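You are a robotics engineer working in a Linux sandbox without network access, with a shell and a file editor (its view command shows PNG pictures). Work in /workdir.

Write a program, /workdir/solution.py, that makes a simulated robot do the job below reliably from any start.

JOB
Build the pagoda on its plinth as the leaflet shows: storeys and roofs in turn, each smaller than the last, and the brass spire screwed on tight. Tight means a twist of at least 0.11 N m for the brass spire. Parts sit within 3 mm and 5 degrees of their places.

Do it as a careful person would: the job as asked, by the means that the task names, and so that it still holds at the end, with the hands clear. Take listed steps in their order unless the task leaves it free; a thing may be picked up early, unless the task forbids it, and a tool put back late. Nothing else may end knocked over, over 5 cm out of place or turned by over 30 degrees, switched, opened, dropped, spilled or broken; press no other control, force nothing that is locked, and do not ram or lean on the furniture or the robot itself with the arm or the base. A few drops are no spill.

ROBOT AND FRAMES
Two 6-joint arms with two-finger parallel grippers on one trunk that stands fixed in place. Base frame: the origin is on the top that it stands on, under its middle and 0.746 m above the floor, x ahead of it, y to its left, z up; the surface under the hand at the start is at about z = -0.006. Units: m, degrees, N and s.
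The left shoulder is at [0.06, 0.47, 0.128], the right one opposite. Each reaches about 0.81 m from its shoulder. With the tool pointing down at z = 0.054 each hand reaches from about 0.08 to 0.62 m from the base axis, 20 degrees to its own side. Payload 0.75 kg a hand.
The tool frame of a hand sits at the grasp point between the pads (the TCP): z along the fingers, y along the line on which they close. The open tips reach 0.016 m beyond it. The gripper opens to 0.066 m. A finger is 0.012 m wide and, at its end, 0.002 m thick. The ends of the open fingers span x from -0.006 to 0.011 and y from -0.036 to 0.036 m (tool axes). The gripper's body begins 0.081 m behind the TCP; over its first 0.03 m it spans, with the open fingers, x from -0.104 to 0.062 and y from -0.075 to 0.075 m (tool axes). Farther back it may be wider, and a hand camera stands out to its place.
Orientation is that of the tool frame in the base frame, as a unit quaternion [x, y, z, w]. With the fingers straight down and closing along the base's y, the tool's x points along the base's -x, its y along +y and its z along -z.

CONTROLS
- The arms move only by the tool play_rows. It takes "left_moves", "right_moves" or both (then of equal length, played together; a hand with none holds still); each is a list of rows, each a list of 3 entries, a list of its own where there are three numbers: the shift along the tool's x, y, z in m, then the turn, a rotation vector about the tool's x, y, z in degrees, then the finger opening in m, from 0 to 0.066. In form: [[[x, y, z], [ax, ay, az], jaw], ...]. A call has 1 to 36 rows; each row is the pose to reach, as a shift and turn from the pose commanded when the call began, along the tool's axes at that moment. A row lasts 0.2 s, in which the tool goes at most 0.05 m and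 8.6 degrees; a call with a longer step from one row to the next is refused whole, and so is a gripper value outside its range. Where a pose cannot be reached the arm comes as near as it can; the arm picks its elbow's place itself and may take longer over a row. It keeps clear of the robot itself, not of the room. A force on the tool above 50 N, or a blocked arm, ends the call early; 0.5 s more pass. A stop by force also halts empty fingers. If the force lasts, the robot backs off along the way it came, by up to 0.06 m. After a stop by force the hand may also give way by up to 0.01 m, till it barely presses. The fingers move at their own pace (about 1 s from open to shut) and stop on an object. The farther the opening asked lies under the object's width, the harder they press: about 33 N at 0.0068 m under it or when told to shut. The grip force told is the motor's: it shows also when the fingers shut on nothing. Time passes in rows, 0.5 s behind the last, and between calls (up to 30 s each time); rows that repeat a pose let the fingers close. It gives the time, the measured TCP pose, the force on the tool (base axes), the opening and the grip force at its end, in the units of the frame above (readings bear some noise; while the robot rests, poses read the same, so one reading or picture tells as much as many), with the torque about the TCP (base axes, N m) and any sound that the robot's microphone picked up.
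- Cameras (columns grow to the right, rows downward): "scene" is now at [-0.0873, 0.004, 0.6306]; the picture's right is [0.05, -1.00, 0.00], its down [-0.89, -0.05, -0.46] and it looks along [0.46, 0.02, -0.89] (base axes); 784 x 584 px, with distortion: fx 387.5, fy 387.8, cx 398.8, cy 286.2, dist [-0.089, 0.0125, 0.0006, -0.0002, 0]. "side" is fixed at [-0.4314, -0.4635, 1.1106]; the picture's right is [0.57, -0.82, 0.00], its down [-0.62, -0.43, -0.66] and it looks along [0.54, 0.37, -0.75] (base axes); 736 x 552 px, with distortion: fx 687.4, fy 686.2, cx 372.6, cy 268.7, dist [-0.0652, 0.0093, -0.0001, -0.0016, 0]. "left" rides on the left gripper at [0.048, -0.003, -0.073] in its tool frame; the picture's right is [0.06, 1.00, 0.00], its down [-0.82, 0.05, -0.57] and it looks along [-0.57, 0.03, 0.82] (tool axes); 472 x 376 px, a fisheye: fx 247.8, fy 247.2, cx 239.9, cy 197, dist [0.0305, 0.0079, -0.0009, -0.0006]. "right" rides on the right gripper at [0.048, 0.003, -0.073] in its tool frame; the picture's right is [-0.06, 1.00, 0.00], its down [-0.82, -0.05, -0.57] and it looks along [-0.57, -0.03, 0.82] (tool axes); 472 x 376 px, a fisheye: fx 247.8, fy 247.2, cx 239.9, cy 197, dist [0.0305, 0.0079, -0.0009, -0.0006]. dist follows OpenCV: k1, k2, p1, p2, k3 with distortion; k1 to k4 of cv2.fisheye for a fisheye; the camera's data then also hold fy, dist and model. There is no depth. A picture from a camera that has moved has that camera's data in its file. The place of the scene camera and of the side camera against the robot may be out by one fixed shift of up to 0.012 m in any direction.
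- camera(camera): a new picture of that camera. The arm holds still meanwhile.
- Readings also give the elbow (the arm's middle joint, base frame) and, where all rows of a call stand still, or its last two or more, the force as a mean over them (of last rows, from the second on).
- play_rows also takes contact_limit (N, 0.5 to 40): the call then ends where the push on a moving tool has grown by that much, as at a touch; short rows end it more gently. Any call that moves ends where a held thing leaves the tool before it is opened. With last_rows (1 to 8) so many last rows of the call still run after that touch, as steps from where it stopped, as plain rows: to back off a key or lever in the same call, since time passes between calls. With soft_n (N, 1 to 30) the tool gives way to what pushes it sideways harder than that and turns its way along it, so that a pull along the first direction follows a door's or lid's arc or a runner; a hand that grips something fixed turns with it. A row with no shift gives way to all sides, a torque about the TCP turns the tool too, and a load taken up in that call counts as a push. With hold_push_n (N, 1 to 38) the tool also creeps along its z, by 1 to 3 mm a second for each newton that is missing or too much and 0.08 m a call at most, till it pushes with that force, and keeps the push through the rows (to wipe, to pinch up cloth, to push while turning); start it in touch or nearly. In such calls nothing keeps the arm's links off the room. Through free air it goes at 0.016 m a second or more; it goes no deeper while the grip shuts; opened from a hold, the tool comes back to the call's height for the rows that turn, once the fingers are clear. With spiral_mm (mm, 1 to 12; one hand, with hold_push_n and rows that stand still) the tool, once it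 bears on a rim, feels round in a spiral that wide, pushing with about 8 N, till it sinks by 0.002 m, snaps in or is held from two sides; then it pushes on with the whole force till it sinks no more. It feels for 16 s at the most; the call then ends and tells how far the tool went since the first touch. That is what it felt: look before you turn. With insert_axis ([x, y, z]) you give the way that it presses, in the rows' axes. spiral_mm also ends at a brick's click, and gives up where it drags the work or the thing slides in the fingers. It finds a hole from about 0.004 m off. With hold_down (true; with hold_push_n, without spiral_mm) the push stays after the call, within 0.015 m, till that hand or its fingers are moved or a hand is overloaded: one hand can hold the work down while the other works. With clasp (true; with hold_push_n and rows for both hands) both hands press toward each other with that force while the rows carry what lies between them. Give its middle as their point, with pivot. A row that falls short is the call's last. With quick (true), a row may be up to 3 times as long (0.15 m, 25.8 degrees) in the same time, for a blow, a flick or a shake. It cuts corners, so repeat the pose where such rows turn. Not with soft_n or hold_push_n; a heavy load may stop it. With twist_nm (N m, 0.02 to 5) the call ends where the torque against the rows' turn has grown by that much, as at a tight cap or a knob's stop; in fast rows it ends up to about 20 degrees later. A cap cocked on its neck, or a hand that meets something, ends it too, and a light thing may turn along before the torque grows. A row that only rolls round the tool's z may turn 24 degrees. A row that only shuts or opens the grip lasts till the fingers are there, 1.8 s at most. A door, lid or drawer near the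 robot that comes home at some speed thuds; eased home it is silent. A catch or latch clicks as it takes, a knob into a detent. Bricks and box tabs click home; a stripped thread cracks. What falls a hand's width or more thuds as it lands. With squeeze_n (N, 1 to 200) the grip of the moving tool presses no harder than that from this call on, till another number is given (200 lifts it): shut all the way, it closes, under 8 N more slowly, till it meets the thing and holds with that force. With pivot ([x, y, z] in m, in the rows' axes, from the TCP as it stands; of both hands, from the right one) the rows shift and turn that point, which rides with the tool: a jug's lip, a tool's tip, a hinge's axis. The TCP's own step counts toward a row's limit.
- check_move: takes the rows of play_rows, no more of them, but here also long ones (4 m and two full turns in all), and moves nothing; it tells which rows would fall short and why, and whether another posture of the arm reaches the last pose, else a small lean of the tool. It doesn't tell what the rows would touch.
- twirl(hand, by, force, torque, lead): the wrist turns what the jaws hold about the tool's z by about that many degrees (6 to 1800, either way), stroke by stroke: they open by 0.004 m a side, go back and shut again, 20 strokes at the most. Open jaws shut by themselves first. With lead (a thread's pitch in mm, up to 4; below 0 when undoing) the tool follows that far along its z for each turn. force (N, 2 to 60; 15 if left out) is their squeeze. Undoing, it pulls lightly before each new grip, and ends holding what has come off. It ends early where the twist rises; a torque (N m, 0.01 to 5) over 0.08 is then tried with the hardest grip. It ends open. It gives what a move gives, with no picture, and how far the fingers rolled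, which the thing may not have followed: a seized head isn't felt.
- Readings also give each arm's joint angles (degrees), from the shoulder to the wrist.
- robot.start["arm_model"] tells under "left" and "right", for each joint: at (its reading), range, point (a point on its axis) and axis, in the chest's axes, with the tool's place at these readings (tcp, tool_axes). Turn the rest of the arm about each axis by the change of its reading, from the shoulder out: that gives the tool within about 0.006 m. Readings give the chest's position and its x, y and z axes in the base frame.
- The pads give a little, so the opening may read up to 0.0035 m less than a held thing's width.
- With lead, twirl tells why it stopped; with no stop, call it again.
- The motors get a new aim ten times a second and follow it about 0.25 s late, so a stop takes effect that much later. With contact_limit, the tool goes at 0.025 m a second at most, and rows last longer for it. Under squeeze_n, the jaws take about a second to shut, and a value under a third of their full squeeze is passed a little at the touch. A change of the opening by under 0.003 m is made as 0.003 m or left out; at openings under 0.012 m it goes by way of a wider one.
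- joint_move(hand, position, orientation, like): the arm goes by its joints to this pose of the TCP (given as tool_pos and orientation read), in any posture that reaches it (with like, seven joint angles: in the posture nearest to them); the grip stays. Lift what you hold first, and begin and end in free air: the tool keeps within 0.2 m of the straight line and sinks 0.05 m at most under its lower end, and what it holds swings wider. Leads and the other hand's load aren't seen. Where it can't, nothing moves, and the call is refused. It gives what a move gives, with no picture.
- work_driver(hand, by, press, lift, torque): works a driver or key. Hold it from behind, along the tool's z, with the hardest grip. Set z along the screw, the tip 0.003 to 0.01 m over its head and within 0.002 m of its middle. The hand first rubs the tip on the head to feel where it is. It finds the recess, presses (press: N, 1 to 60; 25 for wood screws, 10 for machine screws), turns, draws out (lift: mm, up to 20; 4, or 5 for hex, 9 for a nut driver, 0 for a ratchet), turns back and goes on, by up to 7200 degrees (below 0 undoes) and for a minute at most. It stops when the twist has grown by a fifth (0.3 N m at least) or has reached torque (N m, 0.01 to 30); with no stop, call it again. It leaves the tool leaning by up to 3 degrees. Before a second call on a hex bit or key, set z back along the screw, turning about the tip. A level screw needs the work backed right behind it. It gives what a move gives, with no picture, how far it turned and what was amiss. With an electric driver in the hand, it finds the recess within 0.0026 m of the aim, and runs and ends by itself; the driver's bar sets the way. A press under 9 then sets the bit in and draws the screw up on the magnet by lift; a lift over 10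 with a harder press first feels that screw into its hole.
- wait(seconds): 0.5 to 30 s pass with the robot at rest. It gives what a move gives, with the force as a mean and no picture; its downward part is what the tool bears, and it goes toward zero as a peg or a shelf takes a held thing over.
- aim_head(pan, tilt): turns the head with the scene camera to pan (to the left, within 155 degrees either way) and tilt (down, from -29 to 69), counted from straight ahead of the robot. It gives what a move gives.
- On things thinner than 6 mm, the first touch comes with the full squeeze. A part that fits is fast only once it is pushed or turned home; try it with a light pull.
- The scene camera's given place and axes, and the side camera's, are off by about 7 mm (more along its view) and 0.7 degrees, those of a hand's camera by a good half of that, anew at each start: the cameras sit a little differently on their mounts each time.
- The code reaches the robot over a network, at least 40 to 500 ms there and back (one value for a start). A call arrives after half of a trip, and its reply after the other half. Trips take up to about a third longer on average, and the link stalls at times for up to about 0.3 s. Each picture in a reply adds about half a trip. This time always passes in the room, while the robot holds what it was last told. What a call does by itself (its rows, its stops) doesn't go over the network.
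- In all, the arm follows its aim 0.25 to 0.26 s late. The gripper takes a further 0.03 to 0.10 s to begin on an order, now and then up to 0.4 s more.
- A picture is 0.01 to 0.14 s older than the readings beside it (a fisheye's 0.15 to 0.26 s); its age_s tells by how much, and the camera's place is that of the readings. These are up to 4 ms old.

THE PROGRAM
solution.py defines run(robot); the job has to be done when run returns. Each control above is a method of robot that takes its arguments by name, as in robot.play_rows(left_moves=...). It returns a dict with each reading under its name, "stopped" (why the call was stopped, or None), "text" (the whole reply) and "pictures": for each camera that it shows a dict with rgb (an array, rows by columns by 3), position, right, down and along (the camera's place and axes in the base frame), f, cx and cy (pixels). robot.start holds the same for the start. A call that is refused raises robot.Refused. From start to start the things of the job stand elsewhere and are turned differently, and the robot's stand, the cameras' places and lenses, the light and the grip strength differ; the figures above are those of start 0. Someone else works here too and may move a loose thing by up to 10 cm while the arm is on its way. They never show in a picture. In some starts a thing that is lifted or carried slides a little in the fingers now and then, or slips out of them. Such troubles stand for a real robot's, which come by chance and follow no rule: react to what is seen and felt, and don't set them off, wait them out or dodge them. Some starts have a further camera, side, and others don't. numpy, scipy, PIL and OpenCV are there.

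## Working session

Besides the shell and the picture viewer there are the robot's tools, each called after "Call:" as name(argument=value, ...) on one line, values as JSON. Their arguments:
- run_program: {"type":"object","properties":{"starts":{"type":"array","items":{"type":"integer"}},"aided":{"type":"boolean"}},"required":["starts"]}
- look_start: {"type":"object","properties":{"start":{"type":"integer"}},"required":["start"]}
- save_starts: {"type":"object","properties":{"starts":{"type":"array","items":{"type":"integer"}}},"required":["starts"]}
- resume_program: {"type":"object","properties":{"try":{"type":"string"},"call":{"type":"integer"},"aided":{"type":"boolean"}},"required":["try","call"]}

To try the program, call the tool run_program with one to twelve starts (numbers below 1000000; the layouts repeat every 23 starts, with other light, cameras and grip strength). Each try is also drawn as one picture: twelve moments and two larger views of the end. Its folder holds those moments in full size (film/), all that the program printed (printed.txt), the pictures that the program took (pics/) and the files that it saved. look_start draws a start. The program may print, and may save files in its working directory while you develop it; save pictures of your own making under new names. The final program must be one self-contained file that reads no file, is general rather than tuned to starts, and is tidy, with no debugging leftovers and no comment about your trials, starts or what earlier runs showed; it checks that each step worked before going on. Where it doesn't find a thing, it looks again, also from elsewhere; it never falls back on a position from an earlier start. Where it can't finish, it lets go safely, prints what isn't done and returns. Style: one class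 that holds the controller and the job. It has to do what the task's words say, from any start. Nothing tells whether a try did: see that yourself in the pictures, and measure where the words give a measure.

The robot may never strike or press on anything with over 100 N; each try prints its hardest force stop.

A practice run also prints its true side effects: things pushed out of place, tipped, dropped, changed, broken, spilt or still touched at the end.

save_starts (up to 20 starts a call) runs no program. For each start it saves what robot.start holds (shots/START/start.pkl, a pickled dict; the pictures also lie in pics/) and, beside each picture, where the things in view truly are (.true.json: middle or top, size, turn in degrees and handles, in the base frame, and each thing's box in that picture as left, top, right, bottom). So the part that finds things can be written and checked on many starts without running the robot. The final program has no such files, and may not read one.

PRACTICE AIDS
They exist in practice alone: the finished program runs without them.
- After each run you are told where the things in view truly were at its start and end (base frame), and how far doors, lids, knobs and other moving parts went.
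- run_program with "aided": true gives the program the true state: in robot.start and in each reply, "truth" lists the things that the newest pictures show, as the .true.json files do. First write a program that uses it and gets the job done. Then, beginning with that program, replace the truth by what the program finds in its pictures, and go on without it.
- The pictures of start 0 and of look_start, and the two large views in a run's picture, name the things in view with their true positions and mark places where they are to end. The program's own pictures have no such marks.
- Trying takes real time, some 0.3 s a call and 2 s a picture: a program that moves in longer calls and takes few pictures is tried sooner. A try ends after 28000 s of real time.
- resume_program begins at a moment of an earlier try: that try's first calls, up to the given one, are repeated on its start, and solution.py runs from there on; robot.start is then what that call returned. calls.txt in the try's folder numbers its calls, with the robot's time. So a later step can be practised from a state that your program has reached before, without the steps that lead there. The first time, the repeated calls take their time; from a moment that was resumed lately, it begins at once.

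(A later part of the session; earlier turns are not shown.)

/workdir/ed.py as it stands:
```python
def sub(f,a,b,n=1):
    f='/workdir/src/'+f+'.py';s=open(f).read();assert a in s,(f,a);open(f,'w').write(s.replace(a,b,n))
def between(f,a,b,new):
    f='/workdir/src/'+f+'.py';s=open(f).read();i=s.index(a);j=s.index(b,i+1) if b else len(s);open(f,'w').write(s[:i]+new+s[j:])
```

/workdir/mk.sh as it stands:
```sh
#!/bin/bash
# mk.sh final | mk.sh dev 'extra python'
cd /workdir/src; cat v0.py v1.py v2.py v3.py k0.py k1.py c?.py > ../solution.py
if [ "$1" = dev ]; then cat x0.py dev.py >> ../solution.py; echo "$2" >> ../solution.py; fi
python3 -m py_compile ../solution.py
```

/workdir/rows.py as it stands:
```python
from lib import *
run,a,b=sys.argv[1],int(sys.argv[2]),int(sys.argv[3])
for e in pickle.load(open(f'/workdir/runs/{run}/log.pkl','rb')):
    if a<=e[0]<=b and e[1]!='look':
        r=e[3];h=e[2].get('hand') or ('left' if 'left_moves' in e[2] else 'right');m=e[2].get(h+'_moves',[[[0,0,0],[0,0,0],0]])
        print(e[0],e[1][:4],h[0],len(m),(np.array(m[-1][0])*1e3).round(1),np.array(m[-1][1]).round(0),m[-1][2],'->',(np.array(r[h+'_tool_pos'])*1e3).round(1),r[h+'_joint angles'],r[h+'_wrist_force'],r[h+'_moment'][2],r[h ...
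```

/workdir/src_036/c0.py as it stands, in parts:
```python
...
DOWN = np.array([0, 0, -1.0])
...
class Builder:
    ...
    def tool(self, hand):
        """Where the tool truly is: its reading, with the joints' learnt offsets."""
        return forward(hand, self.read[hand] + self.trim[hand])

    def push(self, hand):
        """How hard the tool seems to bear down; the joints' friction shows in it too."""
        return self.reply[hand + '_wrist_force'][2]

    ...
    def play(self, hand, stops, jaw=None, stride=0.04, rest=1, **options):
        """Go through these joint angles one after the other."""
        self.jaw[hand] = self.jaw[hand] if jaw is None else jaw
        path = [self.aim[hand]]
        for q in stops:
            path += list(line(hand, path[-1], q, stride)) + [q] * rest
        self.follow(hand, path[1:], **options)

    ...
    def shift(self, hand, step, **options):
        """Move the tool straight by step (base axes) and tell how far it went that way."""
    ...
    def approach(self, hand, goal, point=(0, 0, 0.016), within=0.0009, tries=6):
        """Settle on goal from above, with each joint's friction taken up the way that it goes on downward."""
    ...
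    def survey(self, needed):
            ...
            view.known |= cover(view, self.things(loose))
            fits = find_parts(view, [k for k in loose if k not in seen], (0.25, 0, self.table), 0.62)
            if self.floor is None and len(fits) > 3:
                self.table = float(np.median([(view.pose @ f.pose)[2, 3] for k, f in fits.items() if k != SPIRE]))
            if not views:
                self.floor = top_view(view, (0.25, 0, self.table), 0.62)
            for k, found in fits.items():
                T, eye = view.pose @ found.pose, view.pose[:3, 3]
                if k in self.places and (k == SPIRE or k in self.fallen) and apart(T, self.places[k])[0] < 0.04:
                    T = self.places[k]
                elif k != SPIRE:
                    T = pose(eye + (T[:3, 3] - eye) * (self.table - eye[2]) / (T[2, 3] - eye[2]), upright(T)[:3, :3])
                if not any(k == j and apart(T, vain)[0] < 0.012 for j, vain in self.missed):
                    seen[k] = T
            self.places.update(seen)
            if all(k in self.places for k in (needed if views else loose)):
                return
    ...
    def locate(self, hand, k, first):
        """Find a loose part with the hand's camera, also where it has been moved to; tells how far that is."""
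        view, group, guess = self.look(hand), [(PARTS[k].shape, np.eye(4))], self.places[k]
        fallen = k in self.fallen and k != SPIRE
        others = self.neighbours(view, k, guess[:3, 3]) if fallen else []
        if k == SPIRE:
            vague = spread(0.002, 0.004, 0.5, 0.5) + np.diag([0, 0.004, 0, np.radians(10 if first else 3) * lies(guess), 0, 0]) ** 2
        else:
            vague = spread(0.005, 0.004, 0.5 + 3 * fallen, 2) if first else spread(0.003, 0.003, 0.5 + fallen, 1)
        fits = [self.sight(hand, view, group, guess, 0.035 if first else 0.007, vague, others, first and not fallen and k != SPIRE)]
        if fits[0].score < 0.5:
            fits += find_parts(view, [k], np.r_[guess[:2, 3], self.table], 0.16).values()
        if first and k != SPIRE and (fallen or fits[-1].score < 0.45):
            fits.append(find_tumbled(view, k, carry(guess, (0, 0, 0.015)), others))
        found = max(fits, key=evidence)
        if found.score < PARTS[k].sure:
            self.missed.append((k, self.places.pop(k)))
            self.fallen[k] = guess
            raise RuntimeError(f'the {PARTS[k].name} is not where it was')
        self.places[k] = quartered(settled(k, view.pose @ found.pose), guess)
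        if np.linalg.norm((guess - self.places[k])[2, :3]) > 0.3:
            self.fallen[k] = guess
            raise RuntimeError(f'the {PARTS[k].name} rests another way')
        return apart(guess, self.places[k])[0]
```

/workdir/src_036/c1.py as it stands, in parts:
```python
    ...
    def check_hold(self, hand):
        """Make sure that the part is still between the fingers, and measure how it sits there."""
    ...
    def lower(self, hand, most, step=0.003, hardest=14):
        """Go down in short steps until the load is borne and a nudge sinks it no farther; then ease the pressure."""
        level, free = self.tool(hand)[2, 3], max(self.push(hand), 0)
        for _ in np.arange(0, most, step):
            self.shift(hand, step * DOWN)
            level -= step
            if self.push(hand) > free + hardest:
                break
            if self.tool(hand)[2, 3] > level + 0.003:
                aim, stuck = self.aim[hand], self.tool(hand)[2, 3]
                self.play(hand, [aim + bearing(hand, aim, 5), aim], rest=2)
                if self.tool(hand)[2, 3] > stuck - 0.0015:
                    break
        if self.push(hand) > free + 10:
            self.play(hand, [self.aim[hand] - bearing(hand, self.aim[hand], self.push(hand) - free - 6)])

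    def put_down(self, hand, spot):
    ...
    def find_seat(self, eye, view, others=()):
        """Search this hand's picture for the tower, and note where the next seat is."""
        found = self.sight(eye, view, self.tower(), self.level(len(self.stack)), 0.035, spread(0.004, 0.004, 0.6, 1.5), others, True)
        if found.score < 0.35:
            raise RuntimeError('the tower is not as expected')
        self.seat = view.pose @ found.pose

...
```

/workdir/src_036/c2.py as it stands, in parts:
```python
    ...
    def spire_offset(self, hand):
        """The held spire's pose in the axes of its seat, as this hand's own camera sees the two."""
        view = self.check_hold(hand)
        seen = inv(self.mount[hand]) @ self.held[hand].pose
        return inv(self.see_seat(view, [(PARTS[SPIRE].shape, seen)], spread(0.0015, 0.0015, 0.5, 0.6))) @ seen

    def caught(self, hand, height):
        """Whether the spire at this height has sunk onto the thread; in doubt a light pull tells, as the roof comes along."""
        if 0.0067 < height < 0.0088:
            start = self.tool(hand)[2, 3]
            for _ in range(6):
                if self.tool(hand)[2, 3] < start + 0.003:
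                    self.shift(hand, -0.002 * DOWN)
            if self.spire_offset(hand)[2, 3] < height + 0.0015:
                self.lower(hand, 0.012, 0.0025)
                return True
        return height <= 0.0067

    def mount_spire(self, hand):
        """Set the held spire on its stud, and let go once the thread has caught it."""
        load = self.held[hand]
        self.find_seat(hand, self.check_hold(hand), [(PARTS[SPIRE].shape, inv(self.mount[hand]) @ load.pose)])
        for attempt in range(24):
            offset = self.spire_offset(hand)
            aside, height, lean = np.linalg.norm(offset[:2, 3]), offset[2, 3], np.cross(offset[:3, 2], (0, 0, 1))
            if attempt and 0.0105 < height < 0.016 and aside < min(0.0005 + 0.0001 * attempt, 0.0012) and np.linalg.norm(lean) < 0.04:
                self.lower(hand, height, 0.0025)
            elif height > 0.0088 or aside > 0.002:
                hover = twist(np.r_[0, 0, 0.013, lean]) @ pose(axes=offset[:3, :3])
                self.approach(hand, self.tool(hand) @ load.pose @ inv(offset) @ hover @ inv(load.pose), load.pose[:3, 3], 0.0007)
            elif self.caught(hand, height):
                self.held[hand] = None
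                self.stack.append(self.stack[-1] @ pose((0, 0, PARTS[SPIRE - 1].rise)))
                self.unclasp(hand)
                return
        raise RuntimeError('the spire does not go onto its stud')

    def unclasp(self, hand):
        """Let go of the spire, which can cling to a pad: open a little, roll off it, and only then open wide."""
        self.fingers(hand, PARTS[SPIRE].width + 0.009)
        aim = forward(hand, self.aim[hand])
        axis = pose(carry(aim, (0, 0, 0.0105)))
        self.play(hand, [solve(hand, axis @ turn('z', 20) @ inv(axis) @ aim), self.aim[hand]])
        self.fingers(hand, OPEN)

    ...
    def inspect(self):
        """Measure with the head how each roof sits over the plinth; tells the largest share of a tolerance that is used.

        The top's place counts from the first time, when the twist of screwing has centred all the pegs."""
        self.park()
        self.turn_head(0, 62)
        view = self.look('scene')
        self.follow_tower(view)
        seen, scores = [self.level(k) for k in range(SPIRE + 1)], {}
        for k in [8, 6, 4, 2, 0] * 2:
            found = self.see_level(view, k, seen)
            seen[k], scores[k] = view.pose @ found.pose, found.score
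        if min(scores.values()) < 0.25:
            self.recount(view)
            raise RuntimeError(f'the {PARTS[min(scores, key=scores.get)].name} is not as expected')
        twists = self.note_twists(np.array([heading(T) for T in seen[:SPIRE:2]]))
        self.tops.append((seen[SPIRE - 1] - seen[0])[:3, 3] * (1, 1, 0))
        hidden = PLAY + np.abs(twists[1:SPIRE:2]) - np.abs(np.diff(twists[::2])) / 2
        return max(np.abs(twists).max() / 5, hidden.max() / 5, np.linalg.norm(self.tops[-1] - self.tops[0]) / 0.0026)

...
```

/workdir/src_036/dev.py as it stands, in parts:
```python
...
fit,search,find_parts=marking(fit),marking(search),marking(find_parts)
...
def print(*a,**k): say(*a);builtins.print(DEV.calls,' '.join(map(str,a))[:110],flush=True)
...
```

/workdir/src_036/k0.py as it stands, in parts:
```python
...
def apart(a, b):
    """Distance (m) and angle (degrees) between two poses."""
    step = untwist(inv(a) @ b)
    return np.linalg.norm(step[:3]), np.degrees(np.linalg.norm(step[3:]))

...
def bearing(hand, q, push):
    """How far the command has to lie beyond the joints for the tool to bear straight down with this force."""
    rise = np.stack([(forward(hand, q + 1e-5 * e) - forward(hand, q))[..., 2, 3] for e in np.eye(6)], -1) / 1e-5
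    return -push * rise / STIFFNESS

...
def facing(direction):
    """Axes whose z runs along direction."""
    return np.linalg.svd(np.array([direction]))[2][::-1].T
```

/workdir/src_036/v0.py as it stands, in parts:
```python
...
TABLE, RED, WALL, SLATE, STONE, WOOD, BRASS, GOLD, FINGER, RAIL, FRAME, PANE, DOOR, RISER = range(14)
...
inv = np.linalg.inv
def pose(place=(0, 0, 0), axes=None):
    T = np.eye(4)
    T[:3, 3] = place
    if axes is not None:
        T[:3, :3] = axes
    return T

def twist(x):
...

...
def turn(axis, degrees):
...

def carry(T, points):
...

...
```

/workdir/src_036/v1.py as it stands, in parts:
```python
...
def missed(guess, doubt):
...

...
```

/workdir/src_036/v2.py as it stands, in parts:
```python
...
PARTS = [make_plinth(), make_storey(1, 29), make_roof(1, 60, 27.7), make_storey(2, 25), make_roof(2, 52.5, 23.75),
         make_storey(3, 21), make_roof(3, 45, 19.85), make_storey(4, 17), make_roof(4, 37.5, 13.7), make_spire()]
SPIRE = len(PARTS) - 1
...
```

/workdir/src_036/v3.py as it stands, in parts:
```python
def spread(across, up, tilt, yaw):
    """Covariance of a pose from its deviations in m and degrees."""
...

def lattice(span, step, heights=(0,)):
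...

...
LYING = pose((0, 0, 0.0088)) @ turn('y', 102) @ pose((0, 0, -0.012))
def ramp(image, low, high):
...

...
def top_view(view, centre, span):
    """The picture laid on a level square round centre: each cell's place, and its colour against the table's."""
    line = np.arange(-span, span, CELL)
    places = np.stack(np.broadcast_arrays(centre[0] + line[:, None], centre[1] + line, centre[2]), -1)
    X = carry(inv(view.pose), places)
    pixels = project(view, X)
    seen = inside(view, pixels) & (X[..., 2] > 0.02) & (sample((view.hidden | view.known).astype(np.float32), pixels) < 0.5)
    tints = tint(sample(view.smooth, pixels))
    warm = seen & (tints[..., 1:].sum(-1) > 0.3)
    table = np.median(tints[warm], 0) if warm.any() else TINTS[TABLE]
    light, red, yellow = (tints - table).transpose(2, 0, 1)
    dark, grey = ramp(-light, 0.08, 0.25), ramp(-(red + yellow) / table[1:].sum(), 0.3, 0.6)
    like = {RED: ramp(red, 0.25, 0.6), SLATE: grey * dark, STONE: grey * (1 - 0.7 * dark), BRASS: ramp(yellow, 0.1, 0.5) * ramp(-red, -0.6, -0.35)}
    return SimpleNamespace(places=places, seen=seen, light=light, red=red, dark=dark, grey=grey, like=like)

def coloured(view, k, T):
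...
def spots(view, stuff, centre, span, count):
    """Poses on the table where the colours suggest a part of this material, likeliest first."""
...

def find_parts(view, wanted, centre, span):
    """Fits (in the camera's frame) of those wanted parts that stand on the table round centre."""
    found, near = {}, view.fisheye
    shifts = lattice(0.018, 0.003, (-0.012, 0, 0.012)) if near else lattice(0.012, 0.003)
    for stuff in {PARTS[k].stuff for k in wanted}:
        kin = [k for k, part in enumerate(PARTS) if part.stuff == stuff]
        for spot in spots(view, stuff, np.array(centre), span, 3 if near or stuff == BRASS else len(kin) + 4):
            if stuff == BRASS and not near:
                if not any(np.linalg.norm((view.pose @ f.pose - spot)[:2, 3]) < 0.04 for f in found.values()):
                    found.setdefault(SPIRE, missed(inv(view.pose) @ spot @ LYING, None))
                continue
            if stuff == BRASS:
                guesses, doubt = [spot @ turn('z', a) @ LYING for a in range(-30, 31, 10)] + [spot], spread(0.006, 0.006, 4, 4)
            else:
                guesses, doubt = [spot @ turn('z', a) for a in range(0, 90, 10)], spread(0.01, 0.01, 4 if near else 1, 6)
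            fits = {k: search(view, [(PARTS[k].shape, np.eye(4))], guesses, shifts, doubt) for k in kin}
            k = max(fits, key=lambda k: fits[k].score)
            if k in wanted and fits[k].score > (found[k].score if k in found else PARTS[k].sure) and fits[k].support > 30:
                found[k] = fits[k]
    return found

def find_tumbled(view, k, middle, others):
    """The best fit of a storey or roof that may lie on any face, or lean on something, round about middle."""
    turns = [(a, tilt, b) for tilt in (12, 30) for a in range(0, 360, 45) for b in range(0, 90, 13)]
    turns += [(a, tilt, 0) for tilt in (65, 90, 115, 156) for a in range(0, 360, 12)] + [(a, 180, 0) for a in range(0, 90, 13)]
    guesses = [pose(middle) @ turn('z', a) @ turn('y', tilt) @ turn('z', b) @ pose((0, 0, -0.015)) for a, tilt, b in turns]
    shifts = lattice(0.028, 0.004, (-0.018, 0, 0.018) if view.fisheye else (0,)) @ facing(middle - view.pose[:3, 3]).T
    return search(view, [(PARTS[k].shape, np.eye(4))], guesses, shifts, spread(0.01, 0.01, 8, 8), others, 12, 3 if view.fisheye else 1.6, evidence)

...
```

```bash
cd /workdir && python3 - <<'E'
from ed import *
sub('v3',"""    like = {RED: ramp(red, 0.25, 0.6), SLATE: grey * dark, STONE: grey * (1 - 0.7 * dark), BRASS: ramp(yellow, 0.1, 0.5) * ramp(-red, -0.6, -0.35)}
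""","""    like = {RED: ramp(red, 0.25, 0.6), SLATE: grey * dark, STONE: grey * (1 - 0.7 * dark),
            BRASS: ramp(red + yellow, 0.15, 0.6) * ramp(-red, -0.65, -0.4)}
""")
between('v3','def find_parts','def find_tumbled','''def find_parts(view, wanted, centre, span):
    """Fits (in the camera's frame) of those wanted parts that stand on the table round centre."""
    found, near = {}, view.fisheye
    shifts = lattice(0.018, 0.003, (-0.012, 0, 0.012)) if near else lattice(0.012, 0.003)
    for stuff in sorted({PARTS[k].stuff for k in wanted}):
        kin = [k for k, part in enumerate(PARTS) if part.stuff == stuff]
        for spot in spots(view, stuff, np.array(centre), span, 3 if near or stuff == BRASS else len(kin) + 4):
            if stuff != BRASS:
                guesses, doubt = [spot @ turn('z', a) for a in range(0, 90, 10)], spread(0.01, 0.01, 4 if near else 1, 6)
                fits = {k: search(view, [(PARTS[k].shape, np.eye(4))], guesses, shifts, doubt) for k in kin}
            elif near:
                fits = {SPIRE: find_spire(view, spot[:3, 3], 0.018)}
            else:  # From afar the spire is too small to fit, so its colour has to do.
                if not any(np.linalg.norm((view.pose @ f.pose - spot)[:2, 3]) < 0.04 for f in found.values()):
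                    found.setdefault(SPIRE, missed(inv(view.pose) @ spot @ LYING, None))
                continue
            k = max(fits, key=lambda k: fits[k].score)
            if k in wanted and fits[k].score > (found[k].score if k in found else PARTS[k].sure) and fits[k].support > 30:
                found[k] = fits[k]
    return found

def find_spire(view, place, span):
    """The best fit of the spire, standing or lying any way, within span of a place on the table."""
    guesses = [pose(place) @ turn('z', a) @ pose((-0.008, 0, 0)) @ LYING for a in range(0, 360, 12)] + [pose(place)]
    shifts = lattice(span, 0.003, (-0.012, 0, 0.012)) @ facing(place - view.pose[:3, 3]).T
    return search(view, [(PARTS[SPIRE].shape, np.eye(4))], guesses, shifts, spread(0.006, 0.006, 4, 4), (), 5, 2, evidence)

''')
sub('c0',"""        if first and k != SPIRE and (fallen or fits[-1].score < 0.45):
            fits.append(find_tumbled(view, k, carry(guess, (0, 0, 0.015)), others))
""","""        if first and (fallen or fits[-1].score < 0.45):
            middle = carry(guess, (0, 0, 0.015))
            fits.append(find_spire(view, np.r_[middle[:2], self.table], 0.036) if k == SPIRE else find_tumbled(view, k, middle, others))
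""")
sub('c0',"apart(T, self.places[k])[0] < 0.04:","apart(T, self.places[k])[0] < 0.055:")
between('c2','    def caught','    def unclasp','''    def caught(self, hand, height):
        """Whether the spire at this height has sunk onto the thread; in doubt a light pull tells, as the roof comes along."""
        if 0.0067 < height < 0.0085:
            start = self.tool(hand)[2, 3]
            for _ in range(6):
                if self.tool(hand)[2, 3] < start + 0.003:
                    self.shift(hand, -0.002 * DOWN)
            if self.spire_offset(hand)[2, 3] < min(height + 0.0015, 0.0085):
                self.lower(hand, 0.012, 0.0025, 8)
                return True
        return height <= 0.0067

    def mount_spire(self, hand):
        """Set the held spire on its stud, and let go once the thread has caught it."""
        load = self.held[hand]
        self.find_seat(hand, self.check_hold(hand), [(PARTS[SPIRE].shape, inv(self.mount[hand]) @ load.pose)])
        for attempt in range(28):
            offset = self.spire_offset(hand)
            aside, height, lean = np.linalg.norm(offset[:2, 3]), offset[2, 3], np.cross(offset[:3, 2], (0, 0, 1))
            if attempt and 0.0105 < height < 0.016 and aside < min(0.0005 + 0.0001 * attempt, 0.001) and np.linalg.norm(lean) < 0.04:
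                self.lower(hand, height, 0.0025, 8)
            elif height > 0.0085 or aside > 0.002 or np.linalg.norm(lean) > 0.08:
                hover = twist(np.r_[0, 0, 0.013, lean]) @ pose(axes=offset[:3, :3])
                self.approach(hand, self.tool(hand) @ load.pose @ inv(offset) @ hover @ inv(load.pose), load.pose[:3, 3], 0.0007)
            elif self.caught(hand, height):
                self.held[hand] = None
                self.stack.append(self.stack[-1] @ pose((0, 0, PARTS[SPIRE - 1].rise)))
                self.ease_off(hand, 0)
                self.unclasp(hand)
                return
        raise RuntimeError('the spire does not go onto its stud')

''')
sub('c1',"""        if self.push(hand) > free + 10:
            self.play(hand, [self.aim[hand] - bearing(hand, self.aim[hand], self.push(hand) - free - 6)])
""","""        self.ease_off(hand, free + 6)

    def ease_off(self, hand, push):
        """Take the pressure back to about push, if it is clearly more."""
        if self.push(hand) > push + 4:
            self.play(hand, [self.aim[hand] - bearing(hand, self.aim[hand], self.push(hand) - push)])
""")
E
cat > mkstate.py <<'E'
from lib import *
run,c,ref=sys.argv[1],int(sys.argv[2]),sys.argv[3]
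log=pickle.load(open(f'runs/{run}/log.pkl','rb'))
st=[e for e in log if e[1]=='look' and e[0]==c][0][3]
st['floor']=pickle.load(open(f'runs/{run}/state{ref}.pkl','rb'))[0]['floor']
st['reply']=[e for e in log if e[1]!='look' and e[0]<c][-1][3]
pickle.dump((st,c),open(f'/workdir/st_{run}_{c}.pkl','wb'))
E
python3 mkstate.py 036_start180 368 351
./mk.sh dev 'RESUME="/workdir/st_036_start180_368.pkl"
def MAIN(b):
    h="left";b.held[h]=None;b.stack.append(b.stack[-1]@pose((0,0,.028)));b.ease_off(h,0);print(b.push(h),b.tool(h)[:3,3]*1e3);b.unclasp(h);print(b.push(h),b.tool(h)[:3,3]*1e3);b.look(h);print(rel(9))
'
```

```text
  File "<stdin>", line 76
    ""","""        self.ease_off(hand, free + 6)
        ^^^^^^^^^^^^^^^^^^^^^^^^^^^^^^^^^^^^^^^^
SyntaxError: invalid syntax. Perhaps you forgot a comma?
```

Call:
resume_program(try="036_start180", call=368, aided=true)

```text
start 180: the program ran to its end; ended at 586 s after 0 calls; force stops 0; side effects: gr spire is still touched; picture: runs/039_start180/film.png
truly, at the start (base frame, m): pagoda plinth middle [0.252, 0.069, 0.02], turned -107.0 degrees; largest pagoda storey middle [0.096, -0.142, 0.02], turned 45.0 degrees; largest pagoda roof middle [0.34, 0.413, 0.019], turned 1.0 degrees; second largest pagoda storey middle [0.084, 0.167, 0.02], turned -167.0 degrees; second largest pagoda roof middle [0.387, -0.127, 0.019], turned -153.0 degrees; second smallest pagoda storey middle [0.587, -0.197, 0.02], turned -118.0 degrees; second smallest pagoda roof middle [0.406, 0.261, 0.019], turned 71.0 degrees; smallest pagoda storey middle [0.383, 0.054, 0.02], turned 153.0 degrees; smallest pagoda roof middle [0.277, -0.281, 0.018], turned 116.0 degrees; brass spire middle [0.38, -0.278, 0.008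], turned 135.0 degrees; pagoda leaflet middle [0.644, 0.143, 0.132], turned -83.0 degrees
truly, at the end (base frame, m): pagoda plinth middle [0.252, 0.07, 0.02], turned -107.0 degrees; largest pagoda storey middle [0.252, 0.07, 0.051], turned 73.0 degrees; largest pagoda roof middle [0.252, 0.071, 0.08], turned -107.0 degrees; second largest pagoda roof middle [0.251, 0.072, 0.138], turned -107.0 degrees; second smallest pagoda roof middle [0.252, 0.074, 0.195], turned -17.0 degrees; smallest pagoda roof middle [0.251, 0.075, 0.253], turned 73.0 degrees; brass spire middle [0.251, 0.076, 0.296], turned -88.0 degrees; pagoda leaflet middle [0.644, 0.143, 0.132], turned -83.0 degrees
Traceback (most recent call last):
  File "solution.py", line 1719, in run
    MAIN(b)
    ~~~~^^^
  File "solution.py", line 1727, in MAIN
    h="left";b.held[h]=None;b.stack.append(b.stack[-1]@pose((0,0,.028)));b.ease_off(h,0);print(b.push(h),b.tool(h)[:3,3]*1e3);b.unclasp(h);print(b.push(h),b.tool(h)[:3,3]*1e3);b.look(h);print(rel(9))
                                                                         ^^^^^^^^^^
AttributeError: 'Builder' object has no attribute 'ease_off'
```

```bash
cd /workdir && python3 - <<'E'
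from ed import *
sub('v3',"""    like = {RED: ramp(red, 0.25, 0.6), SLATE: grey * dark, STONE: grey * (1 - 0.7 * dark), BRASS: ramp(yellow, 0.1, 0.5) * ramp(-red, -0.6, -0.35)}
""","""    like = {RED: ramp(red, 0.25, 0.6), SLATE: grey * dark, STONE: grey * (1 - 0.7 * dark),
            BRASS: ramp(red + yellow, 0.15, 0.6) * ramp(-red, -0.65, -0.4)}
""")
between('v3','def find_parts','def find_tumbled','''def find_parts(view, wanted, centre, span):
    """Fits (in the camera's frame) of those wanted parts that stand on the table round centre."""
    found, near = {}, view.fisheye
    shifts = lattice(0.018, 0.003, (-0.012, 0, 0.012)) if near else lattice(0.012, 0.003)
    for stuff in sorted({PARTS[k].stuff for k in wanted}):
        kin = [k for k, part in enumerate(PARTS) if part.stuff == stuff]
        for spot in spots(view, stuff, np.array(centre), span, 3 if near or stuff == BRASS else len(kin) + 4):
            if stuff != BRASS:
                guesses, doubt = [spot @ turn('z', a) for a in range(0, 90, 10)], spread(0.01, 0.01, 4 if near else 1, 6)
                fits = {k: search(view, [(PARTS[k].shape, np.eye(4))], guesses, shifts, doubt) for k in kin}
            elif near:
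                fits = {SPIRE: find_spire(view, spot[:3, 3], 0.018)}
            else:  # From afar the spire is too small to fit, so its colour has to do.
                if not any(np.linalg.norm((view.pose @ f.pose - spot)[:2, 3]) < 0.04 for f in found.values()):
                    found.setdefault(SPIRE, missed(inv(view.pose) @ spot @ LYING, None))
                continue
            k = max(fits, key=lambda k: fits[k].score)
            if k in wanted and fits[k].score > (found[k].score if k in found else PARTS[k].sure) and fits[k].support > 30:
                found[k] = fits[k]
    return found

def find_spire(view, place, span):
    """The best fit of the spire, standing or lying any way, within span of a place on the table."""
    guesses = [pose(place) @ turn('z', a) @ pose((-0.008, 0, 0)) @ LYING for a in range(0, 360, 12)] + [pose(place)]
    shifts = lattice(span, 0.003, (-0.012, 0, 0.012)) @ facing(place - view.pose[:3, 3]).T
    return search(view, [(PARTS[SPIRE].shape, np.eye(4))], guesses, shifts, spread(0.006, 0.006, 4, 4), (), 5, 2, evidence)

''')
sub('c0',"""        if first and k != SPIRE and (fallen or fits[-1].score < 0.45):
            fits.append(find_tumbled(view, k, carry(guess, (0, 0, 0.015)), others))
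""","""        if first and (fallen or fits[-1].score < 0.45):
            middle = carry(guess, (0, 0, 0.015))
            fits.append(find_spire(view, np.r_[middle[:2], self.table], 0.036) if k == SPIRE else find_tumbled(view, k, middle, others))
""")
sub('c0',"apart(T, self.places[k])[0] < 0.04:","apart(T, self.places[k])[0] < 0.055:")
between('c2','    def caught','    def unclasp','''    def caught(self, hand, height):
        """Whether the spire at this height has sunk onto the thread; in doubt a light pull tells, as the roof comes along."""
        if 0.0067 < height < 0.0085:
            start = self.tool(hand)[2, 3]
            for _ in range(6):
                if self.tool(hand)[2, 3] < start + 0.003:
                    self.shift(hand, -0.002 * DOWN)
            if self.spire_offset(hand)[2, 3] < min(height + 0.0015, 0.0085):
                self.lower(hand, 0.012, 0.0025, 8)
                return True
        return height <= 0.0067

    def mount_spire(self, hand):
        """Set the held spire on its stud, and let go once the thread has caught it."""
        load = self.held[hand]
        self.find_seat(hand, self.check_hold(hand), [(PARTS[SPIRE].shape, inv(self.mount[hand]) @ load.pose)])
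        for attempt in range(28):
            offset = self.spire_offset(hand)
            aside, height, lean = np.linalg.norm(offset[:2, 3]), offset[2, 3], np.cross(offset[:3, 2], (0, 0, 1))
            if attempt and 0.0105 < height < 0.016 and aside < min(0.0005 + 0.0001 * attempt, 0.001) and np.linalg.norm(lean) < 0.04:
                self.lower(hand, height, 0.0025, 8)
            elif height > 0.0085 or aside > 0.002 or np.linalg.norm(lean) > 0.08:
                hover = twist(np.r_[0, 0, 0.013, lean]) @ pose(axes=offset[:3, :3])
                self.approach(hand, self.tool(hand) @ load.pose @ inv(offset) @ hover @ inv(load.pose), load.pose[:3, 3], 0.0007)
            elif self.caught(hand, height):
                self.held[hand] = None
                self.stack.append(self.stack[-1] @ pose((0, 0, PARTS[SPIRE - 1].rise)))
                self.ease_off(hand, 0)
                self.unclasp(hand)
                return
        raise RuntimeError('the spire does not go onto its stud')

''')
sub('c1',"""        if self.push(hand) > free + 10:
            self.play(hand, [self.aim[hand] - bearing(hand, self.aim[hand], self.push(hand) - free - 6)])
""",'''        self.ease_off(hand, free + 6)

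    def ease_off(self, hand, push):
        """Take the pressure back to about push, if it is clearly more."""
        if self.push(hand) > push + 4:
            self.play(hand, [self.aim[hand] - bearing(hand, self.aim[hand], self.push(hand) - push)])
''')
E
grep -c ease_off src/c?.py
./mk.sh dev 'RESUME="/workdir/st_036_start180_368.pkl"
def MAIN(b):
    h="left";b.held[h]=None;b.stack.append(b.stack[-1]@pose((0,0,.028)));print(b.push(h),b.tool(h)[:3,3]*1e3);b.ease_off(h,0);print(b.push(h),b.tool(h)[:3,3]*1e3);b.unclasp(h);print(b.push(h),b.tool(h)[:3,3]*1e3);b.look(h);print(rel(9))
'
```

```text
src/c0.py:0
src/c1.py:2
src/c2.py:1
src/c3.py:0
```

Call:
resume_program(try="036_start180", call=368, aided=true)

```text
start 180: the program ran to its end; ended at 593 s after 5 calls; force stops 0; side effects: none; picture: runs/040_start180/film.png
truly, at the start (base frame, m): pagoda plinth middle [0.252, 0.069, 0.02], turned -107.0 degrees; largest pagoda storey middle [0.096, -0.142, 0.02], turned 45.0 degrees; largest pagoda roof middle [0.34, 0.413, 0.019], turned 1.0 degrees; second largest pagoda storey middle [0.084, 0.167, 0.02], turned -167.0 degrees; second largest pagoda roof middle [0.387, -0.127, 0.019], turned -153.0 degrees; second smallest pagoda storey middle [0.587, -0.197, 0.02], turned -118.0 degrees; second smallest pagoda roof middle [0.406, 0.261, 0.019], turned 71.0 degrees; smallest pagoda storey middle [0.383, 0.054, 0.02], turned 153.0 degrees; smallest pagoda roof middle [0.277, -0.281, 0.018], turned 116.0 degrees; brass spire middle [0.38, -0.278, 0.008], turned 135.0 degrees; pagoda leaflet middle [0.644, 0.143, 0.132], turned -83.0 degrees
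truly, at the end (base frame, m): pagoda plinth middle [0.252, 0.07, 0.02], turned -107.0 degrees; largest pagoda storey middle [0.252, 0.07, 0.051], turned 73.0 degrees; largest pagoda roof middle [0.252, 0.071, 0.08], turned -107.0 degrees; second largest pagoda roof middle [0.252, 0.072, 0.138], turned -107.0 degrees; second smallest pagoda roof middle [0.252, 0.072, 0.195], turned -17.0 degrees; smallest pagoda roof middle [0.252, 0.072, 0.253], turned 73.0 degrees; brass spire middle [0.252, 0.072, 0.296], turned -88.0 degrees; pagoda leaflet middle [0.644, 0.143, 0.132], turned -83.0 degrees
368 11.2 [252.98  74.07 283.44]
369 2.5 [253.27  74.27 283.82]
372 1.4 [253.75  72.52 282.14]
373 true [0. 0. 6.] yaw -88.0 tilt 0 roof 73.0 0 plinth -107.0
```

```bash
cd /workdir && cat ev.py; python3 ev.py runs/03[056]* 2>&1 | cut -c1-150; grep -h "inspect" runs/035_start152/log.txt runs/035_start151/log.txt | cut -c1-220
```

```text
from lib import *
for run in sys.argv[1:]:
    run=os.path.basename(run)
    L=[e for e in pickle.load(open(f'/workdir/runs/{run}/log.pkl','rb')) if e[1]=='look']
    def rep(e,tag):
        th=e[4];c=lambda k:np.array(th[NAMES[k]]['centre'])
        print(run,tag,e[0],'off',[round(1e3*np.linalg.norm((c(k)-c(0))[:2]),1).item() for k in range(1,len(e[3]['stack']))],'tw',[round((th[NAMES[k]]['yaw']-th[NAMES[0]]['yaw']+45)%90-45) for k in range(1,min(9,len(e[3]['stack'])))],'z',round(1e3*(c(9)-c(0))[2]))
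    pre=[e for e in L if len(e[3]['stack'])==9 and e[2]=='scene']
    if pre and os.environ.get('PRE'): rep(pre[0],'pre')
    rep(L[-1],'end')
030_start100 end 624 off [0.0, 1.0, 1.0, 1.0, 0.0, 1.0, 1.0, 1.0, 1.0] tw [-2, -3, -1, 0, 0, -1, -1, -1] z 270
030_start101 end 524 off [1.0, 1.4, 1.4, 1.4, 2.2, 1.4, 1.4, 1.4, 1.4] tw [0, 0, 0, 1, 1, 0, 0, 0] z 270
030_start107 end 588 off [0.0, 1.0, 1.4, 1.0, 1.0, 1.0, 2.2, 2.2, 2.2] tw [1, 0, 0, 0, 1, 0, 0, 0] z 271
030_start112 end 615 off [1.0, 1.0, 1.0, 1.0, 1.4, 2.2, 2.0, 2.0, 2.0] tw [0, -1, 0, 0, 0, -1, -1, 0] z 270
030_start114 end 611 off [0.0, 0.0, 1.0, 1.0, 1.0, 1.4, 1.4, 2.2, 2.2] tw [3, 1, 1, 1, 0, 2, 2, 2] z 270
030_start92 end 537 off [0.0, 1.0, 1.0, 1.0, 1.4, 1.4, 1.0, 1.0, 1.0] tw [0, 0, 1, 1, 1, 1, 1, 0] z 270
030_start94 end 529 off [0.0, 1.0, 1.0, 1.0, 1.0, 1.0, 1.0, 1.0, 1.0] tw [-1, -1, 0, 0, -1, 1, 0, 1] z 270
030_start95 end 584 off [0.0, 0.0, 1.0, 1.0, 1.0, 1.0, 0.0, 0.0, 0.0] tw [-1, -1, -1, 0, -1, 0, 0, 0] z 270
030_start96 end 626 off [0.0, 1.0, 1.4, 1.4, 1.0, 1.0, 1.0, 1.0, 1.0] tw [-1, -1, -1, 0, 0, 0, -1, 0] z 270
030_start97 end 552 off [0.0, 0.0, 0.0, 1.0, 0.0, 0.0, 1.0, 1.0, 1.0] tw [3, 0, 1, 1, 1, 1, 1, 1] z 270
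030_start98 end 548 off [1.0, 1.0, 1.0, 1.0, 1.4, 1.4, 1.4, 1.4, 1.4] tw [-2, -2, -2, 0, 0, 0, 0, 0] z 270
030_start99 end 439 off [0.0, 0.0, 0.0, 0.0, 0.0, 0.0, 5.0, 13.0, 24.2] tw [-3, -6, -9, -12, -15, -17, -17, -17] z 275
035_start139 end 652 off [1.0, 1.0, 1.0, 1.0, 0.0, 0.0, 0.0, 0.0, 0.0] tw [0, 1, 1, 0, 0, 0, 1, 1] z 270
035_start145 end 570 off [0.0, 0.0, 1.0, 1.0, 1.0, 1.0, 1.4, 2.2, 2.2] tw [1, -1, -2, 0, 0, 0, -2, -2] z 270
035_start148 end 614 off [0.0, 1.4, 1.0, 1.0, 1.0, 1.0, 1.0, 0.0, 0.0] tw [-1, -1, -1, 0, 0, 0, 0, 0] z 270
035_start149 end 571 off [0.0, 0.0, 1.0, 1.0, 1.0, 1.0, 1.0, 1.0, 1.0] tw [-3, -2, -2, -1, 0, 0, 0, 0] z 271
035_start150 end 806 off [1.0, 1.0, 2.0, 2.2, 95.6, 148.1, 223.7, 186.5] tw [1, 1, 1, 1, -40, -43, 36, -19] z 44
035_start151 end 575 off [0.0, 0.0, 0.0, 1.0, 1.0, 1.4, 1.0, 1.0, 1.0] tw [3, 4, 1, 1, 1, 0, 0, 0] z 271
035_start152 end 639 off [1.0, 1.4, 1.4, 1.4, 1.0, 1.4, 1.4, 2.8, 2.8] tw [1, -1, 0, 0, 1, 1, 0, 0] z 270
035_start154 end 546 off [1.0, 1.0, 1.4, 2.2, 2.2, 2.0, 2.0, 2.0, 2.0] tw [0, 0, 0, 1, 0, 0, 1, 1] z 270
035_start155 end 628 off [0.0, 0.0, 0.0, 0.0, 1.0, 1.0, 1.0, 1.0, 1.0] tw [0, -2, -2, 0, -1, -2, -1, 0] z 270
035_start156 end 575 off [0.0, 0.0, 0.0, 0.0, 0.0, 0.0, 1.0, 1.0, 1.0] tw [-3, -1, -1, 0, 1, 0, -1, 1] z 271
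035_start157 end 535 off [0.0, 0.0, 1.0, 1.0, 1.0, 1.0, 1.4, 1.0, 1.0] tw [1, -1, -1, 0, 1, 1, 10, 0] z 270
035_start159 end 744 off [0.0, 0.0, 0.0, 1.0, 1.0, 0.0, 0.0, 0.0, 0.0] tw [-3, -1, 0, 0, 1, 1, 1, -1] z 270
036_start161 end 593 off [0.0, 1.4, 1.0, 0.0, 1.0, 1.0, 1.0, 1.4, 1.4] tw [0, 0, 0, 1, 1, 1, 1, 0] z 270
036_start162 end 657 off [0.0, 0.0, 0.0, 0.0, 1.0, 1.0, 1.0, 1.0, 1.0] tw [0, -1, -1, 0, 0, 0, 2, 0] z 270
036_start163 end 566 off [0.0, 0.0, 0.0, 0.0, 0.0, 1.0, 0.0, 0.0, 0.0] tw [-1, 2, 1, 0, 1, 1, 3, 3] z 271
036_start164 end 564 off [0.0, 1.0, 1.0, 1.0, 0.0, 0.0, 0.0, 1.0, 1.0] tw [0, -2, -2, -1, -2, -1, -1, -1] z 270
036_start165 end 574 off [0.0, 0.0, 1.4, 1.4, 1.4, 1.4, 1.4, 1.4, 1.4] tw [1, 0, 0, 1, 0, 1, 1, 1] z 270
036_start166 end 695 off [1.0, 1.0, 2.2, 1.0, 1.4, 1.4, 1.4, 1.4, 1.4] tw [0, 0, 1, 0, -1, -1, 1, 1] z 270
036_start167 end 573 off [0.0, 0.0, 0.0, 0.0, 1.0, 1.4, 1.4, 2.2, 2.8] tw [-1, -1, -1, -2, -2, -2, -2, -1] z 270
036_start170 end 514 off [0.0, 1.0, 1.0, 1.0, 1.4, 1.4, 1.0, 1.0, 1.0] tw [2, 2, 1, 1, -1, 1, 1, 0] z 270
036_start173 end 433 off [0.0, 1.0, 1.0, 2.0, 2.0, 2.0, 1.0, 1.4] tw [0, 0, 0, 0, 0, 0, 0, 1] z -13
036_start180 end 551 off [1.0, 1.0, 1.0, 1.0, 1.0, 1.0, 1.0, 1.4, 1.4] tw [0, -1, -1, 0, 0, 0, 1, 0] z 270
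036_start182 end 1028 off [0.0, 1.0, 1.0, 1.0, 1.0, 0.0, 0.0, 1.0, 1.0] tw [0, 0, 0, 0, 0, 1, 0, 0] z 270
036_start183 end 752 off [0.0, 1.0, 1.0, 1.0, 1.4, 1.4, 1.4, 2.2, 2.2] tw [2, 2, 4, 2, 2, 3, 2, 2] z 270
621 inspect 3.78 [0. 0.] [1. 0.] 0.60 0.59 0.60 0.64 0.51 0.57 0.59 0.62 0.65 0.52 0.57 [ -2.9  -5.8  -8.4 -10.9 -13.1 -15.2 -17.1 -18.9] [-2, -5, -8, -10, -13, -15, -17, -18] true [0. 0. 0.] yaw -130.0 tilt 0 roof 159.0
639 inspect 0.76 [1.36 1.28] [2. 2.] 0.62 0.68 0.60 0.61 0.46 0.52 0.67 0.65 0.67 0.46 0.52 [-0.8 -1.7 -1.3 -0.9 -0.5 -0.1 -0.3 -0.6] [1, -1, 0, 0, 1, 1, 0, 0] true [0. 0. 0.] yaw -111.0 tilt 0 roof 177.0 0 plinth 87.0
516 inspect 3.34 [0. 0.] [1. 1.] 0.48 0.53 0.61 0.58 0.45 0.66 0.57 0.63 0.58 0.48 0.68 0.57 [ -2.8  -5.7  -8.5 -11.3 -14.  -16.7 -15.2 -13.6] [-3, -6, -9, -12, -15, -17, -15, -14] true [0. 0. 0.] yaw -163.0 tilt 0 roof 
537 inspect 2.28 [ 0.59 -0.55] [ 1. -1.] 0.58 0.58 0.64 0.56 0.73 0.55 0.60 0.65 0.57 0.72 0.55 [2.8 5.6 6.8 7.9 8.3 8.6 8.6 8.5] [3, 6, 7, 8, 9, 9, 9, 9] true [0. 0. 0.] yaw -135.0 tilt 0 roof 22.0 0 plinth 13.0
557 inspect 0.96 [-1.01 -1.21] [-1. -1.] 0.60 0.66 0.59 0.58 0.73 0.56 0.66 0.59 0.59 0.73 0.56 [2.  4.1 3.  1.9 1.5 1.2 0.7 0.2] [3, 4, 2, 2, 2, 1, 2, 0] true [0. 0. 0.] yaw -143.0 tilt 0 roof 13.0 0 plinth 13.0
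575 inspect 0.82 [-0.97 -0.81] [ 0. -1.] 0.58 0.62 0.52 0.58 0.73 0.55 0.62 0.52 0.58 0.72 0.55 [1.9 3.8 2.5 1.2 0.9 0.6 0.3 0.1] [3, 4, 1, 1, 1, 0, 0, 0] true [0. 0. 0.] yaw -143.0 tilt 0 roof 13.0 0 plinth 13.0
```

```bash
cd /workdir && sed -i 's|self.tops\[-1\] - self.tops\[0\]) / 0.0026)|self.tops[-1] - self.tops[0]) / 0.002)|' src/c2.py && grep -B34 -A3 "does not go" runs/036_start162/log.txt | cut -c1-150; python3 rows.py 036_start166 301 304 | cut -c1-250; python3 - <<'E'
import pickle
for e in pickle.load(open('/workdir/runs/036_start166/log.pkl','rb')):
    if e[0]==303 and e[1]!='look': print({k:v for k,v in e[3].items() if 'reach' in k})
E
```

```text
233 pick right 6 0 10 1.00 [65. 33. 80. -8. 60. 44.] at [ 0.29 -0.01 -0.  ] [0. 0. 1.] t 395.4
235  locate right 6 moved 1.4 0.76 trim [ 0.4  0.4 -0.3 -1.7  0.7 -4.8]
238  locate right 6 moved 0.1 0.72 trim 
247  tower left 0.52 [ 2.   0.7  0.8  0.3  0.3 -0.3] [-1.3  0.3 -0.3  3.7 -0.5  1.4]
249  offset 0.52 0.53 [ 1.3  0.6 48.3  0.2 -0.6  0.9] true [-0.9  0.3 47.  -0. ] tilt 0 [1.5, 3.1, 0.2]
251  offset 0.54 0.52 [-0.1 -0.5 13.3 -0.6  0.9 -0.6] true [-0.6  1.3 11.  -1. ] tilt 1 [0.9, 0.3, 1.4]
259  lower None [-2.0, -0.9, 7.2]
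260  offset 0.51 0.47 [ 0.6 -0.9  0.4 -0.4 -0.4 -0.3] true [-0.9  0.3 -1.   0. ] tilt 0 [-2.0, -0.9, 7.2]
263  placed true [-0.  0.  0.  0.] tilt 0
267 survey [0, 7, 8, 9] [ 234. -277.   -3.] [0.234, -0.277, 0.02] -70.0
267 pick right 7 0 -20 0.44 [58. 25. 96. -1. 78. -1.] at [ 0.25 -0.16 -0.  ] [0. 0. 1.] t 452.9
269  locate right 7 moved 1.6 0.91 trim [ 0.4  0.5 -0.3 -1.7  0.7 -4.9]
271  locate right 7 moved 0.2 0.87 trim 
279  tower left 0.49 [ 2.4 -0.5  1.1  0.5 -0.  -0.5] [-1.4  0.3 -0.3  3.7 -0.5  1.3]
281  offset 0.54 0.48 [-2.9  0.3 46.6  0.3 -0.2 -0.6] true [ 1.6 -1.6 45.   1. ] tilt 1 [0.7, 1.5, 2.2]
284  offset 0.48 0.46 [-0.1 -2.3 13.6 -0.1  0.4  0.4] true [-1.9 -2.5 13.   1. ] tilt 1 [0.3, 1.0, 1.5]
286  offset 0.48 0.47 [-0.1 -1.8 14.3  1.6  0.7 -0.6] true [-2.2 -3.5 14.   1. ] tilt 1 [0.0, 1.6, 1.5]
289  offset 0.48 0.46 [-0.3  1.3 14.6  0.9  0.3  0.2] true [-1. -6. 15.  1.] tilt 0 [1.5, 0.5, 1.9]
294  lower None [-0.3, 1.8, 8.1]
295  offset 0.46 0.47 [ 0.8  0.8  9.6 -0.9 -0.6 -0. ] true [-1.5 -6.9 10.  -0. ] tilt 1 [-0.3, 1.8, 8.1]
298  offset 0.50 0.46 [ 0.4  3.5 25.9  0.4 -0.4 -0.8] true [-1.5 -6.9 25.  -0. ] tilt 1 [-1.5, -1.1, -1.5]
301  offset 0.48 0.46 [-0.8 -5.3 13.7  0.5  0.1  0.4] true [-0.7 -1.9 14.   1. ] tilt 0 [-0.5, 0.5, 1.4]
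304  offset 0.49 0.45 [ 0.5  0.4 14.2  0.7  0.2  0.3] true [-1.7 -4.7 14.   1. ] tilt 0 [0.3, 0.8, 1.6]
308  offset 0.47 0.46 [-1.2 -1.5 14.3  0.  -0.1  0.4] true [-0.1 -3.2 14.   1. ] tilt 1 [0.6, 0.4, 1.6]
312  lower None [-0.6, -0.8, 10.6]
313  offset 0.45 0.46 [-0.1 -1.4  9.3 -0.8 -0.1  0. ] true [-1.  -2.8 10.   1. ] tilt 1 [-0.6, -0.8, 10.6]
316  offset 0.51 0.46 [-1.5 -2.4 23.1 -0.5 -0.4 -0.2] true [-0.1 -3.2 23.  -0. ] tilt 1 [-1.9, -2.7, -2.1]
321  offset 0.50 0.45 [ 0.6  1.7 14.8 -0.1  0.6 -0.1] true [-1.5 -6.9 15.  -0. ] tilt 1 [0.2, 0.2, 2.2]
326  lower None [-0.8, -0.1, 5.0]
327  offset 0.47 0.45 [ 0.9 -1.2  9.1 -1.1  0.1  0.1] true [-2.4 -6.6 11.  -0. ] tilt 0 [-0.8, -0.1, 5.0]
330  offset 0.50 0.46 [ 0.  -0.5 26.4  0.2  0.2 -0.8] true [-1.7 -4.7 27.  -0. ] tilt 1 [-1.7, -2.1, -2.2]
333  offset 0.48 0.45 [-0.4 -3.8 13.5  0.2 -0.3  0.2] true [-0.7 -1.9 13.   1. ] tilt 1 [0.8, -0.1, 1.7]
338  lower None [0.4, 1.2, 7.3]
339  offset 0.46 0.46 [ 1.1 -2.4  9.5 -0.2 -0.9  0.4] true [-2.3 -3.4 10.   1. ] tilt 1 [0.4, 1.2, 7.3]
340 Trouble: the storey 4 does not go onto its peg
342 put right [ 0.15 -0.17 -0.  ]
351  lower None [0.4, -1.9, 8.1]
356 survey [0, 7, 8, 9] [ 233. -277.   -3.] [0.234, -0.277, 0.02] -70.0
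301 play r 15 [126.3 137.9 211.2] [-1. 44. 69.] 0.066 -> [ 183.2 -336.    69.9] [14.5, -7.7, 0.0, 142.0, 30.8, 75.6, 67.7] [1.5, -0.2, 1.6] 0.1 0.0661 
303 play r 6 [-23.2   7.   30.1] [-2.  2.  4.] 0.066 -> [ 178.  -338.1   40.5] [12.8, -4.1, 0.0, 146.5, 33.7, 68.0, 65.1] [1.0, 0.8, 2.1] 0.03 0.0661  ('right hand out of reach, approached as far as the arm can', "row 3 (row 3: the arm would meet the
304 join r 1 [0. 0. 0.] [0 0 0] 0 -> [ 172.8 -339.4   55.5] [12.8, -7.2, 0.0, 146.0, 32.6, 72.1, 67.8] [-0.4, -0.4, -2.5] -0.05 0.0661 
{'right hand out of reach, approached as far as the arm can': "row 3 (row 3: the arm would meet the robot's body; short by 0.004 m and 1.0 degrees)"}
```

```bash
cd /workdir && cat > t42.py <<'E'
import re,glob,sys,collections
tot=collections.Counter();bad=collections.Counter()
for f in sorted(sum([glob.glob(f'runs/{p}*/log.txt') for p in sys.argv[1:]],[])):
    L=open(f).read().split('\n');k=None;out=collections.Counter()
    for a,b in zip(L,L[1:]):
        m=re.match(r'\d+ pick (\w+) (\d)',a)
        if m: k=int(m.group(2))
        if ' lower' in a and ' offset' in b:
            z=float(re.search(r'\[([^]]*)\]',b).group(1).split()[2])
            if z>5: out[k]+=1;bad[k]+=1
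            else: tot[k]+=1
    s=int(f.split('start')[1].split('/')[0])
    if out: print(f.split('/')[1],'layout',s%23,dict(out))
print(sorted(tot.items()),sorted(bad.items()))
E
python3 t42.py 028 030 035 036; grep -h Trouble runs/03[056]*/log.txt | grep -v 'xx' | cut -d' ' -f3- | cut -c1-70 | sed -E 's/[0-9]+/N/g; s/(left|right)/H/g' | sort | uniq -c | sort -rn
```

```text
028_start11 layout 11 {8: 1}
028_start12 layout 12 {7: 2}
028_start16 layout 16 {8: 2}
030_start94 layout 2 {8: 1}
030_start96 layout 4 {8: 1}
030_start97 layout 5 {7: 1}
035_start148 layout 10 {8: 3}
035_start150 layout 12 {4: 1, 8: 1}
035_start151 layout 13 {5: 1}
035_start155 layout 17 {8: 1}
036_start162 layout 1 {7: 4}
036_start163 layout 2 {8: 1}
[(1, 48), (2, 49), (3, 48), (4, 48), (5, 48), (6, 47), (7, 47), (8, 47)] [(4, 1), (5, 1), (7, 7), (8, 11)]
     18 the top roof is not as expected
     14 the tower is not as expected
     13 the spire is not where it was
     10 the H arm stopped short: stopped in row N (H hand): the held t
      5 the H arm stopped short: stopped in row N (H hand): the held thi
      4 the spire needs another grip
      3 the spire rests another way
      2 the storey N has been moved
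      2 the spire is not on its stud
      2 the H arm stopped short: stopped in row N (H hand): the held 
      2 the H arm stopped short: out of reach
      1 the storey N needs another grip
      1 the storey N does not go onto its peg
      1 the fingers met the storey N
      1 the fingers met the roof N
      1 the H arm stopped short: stopped in row N (H hand): the force 
      1 cannot line the storey N up
```

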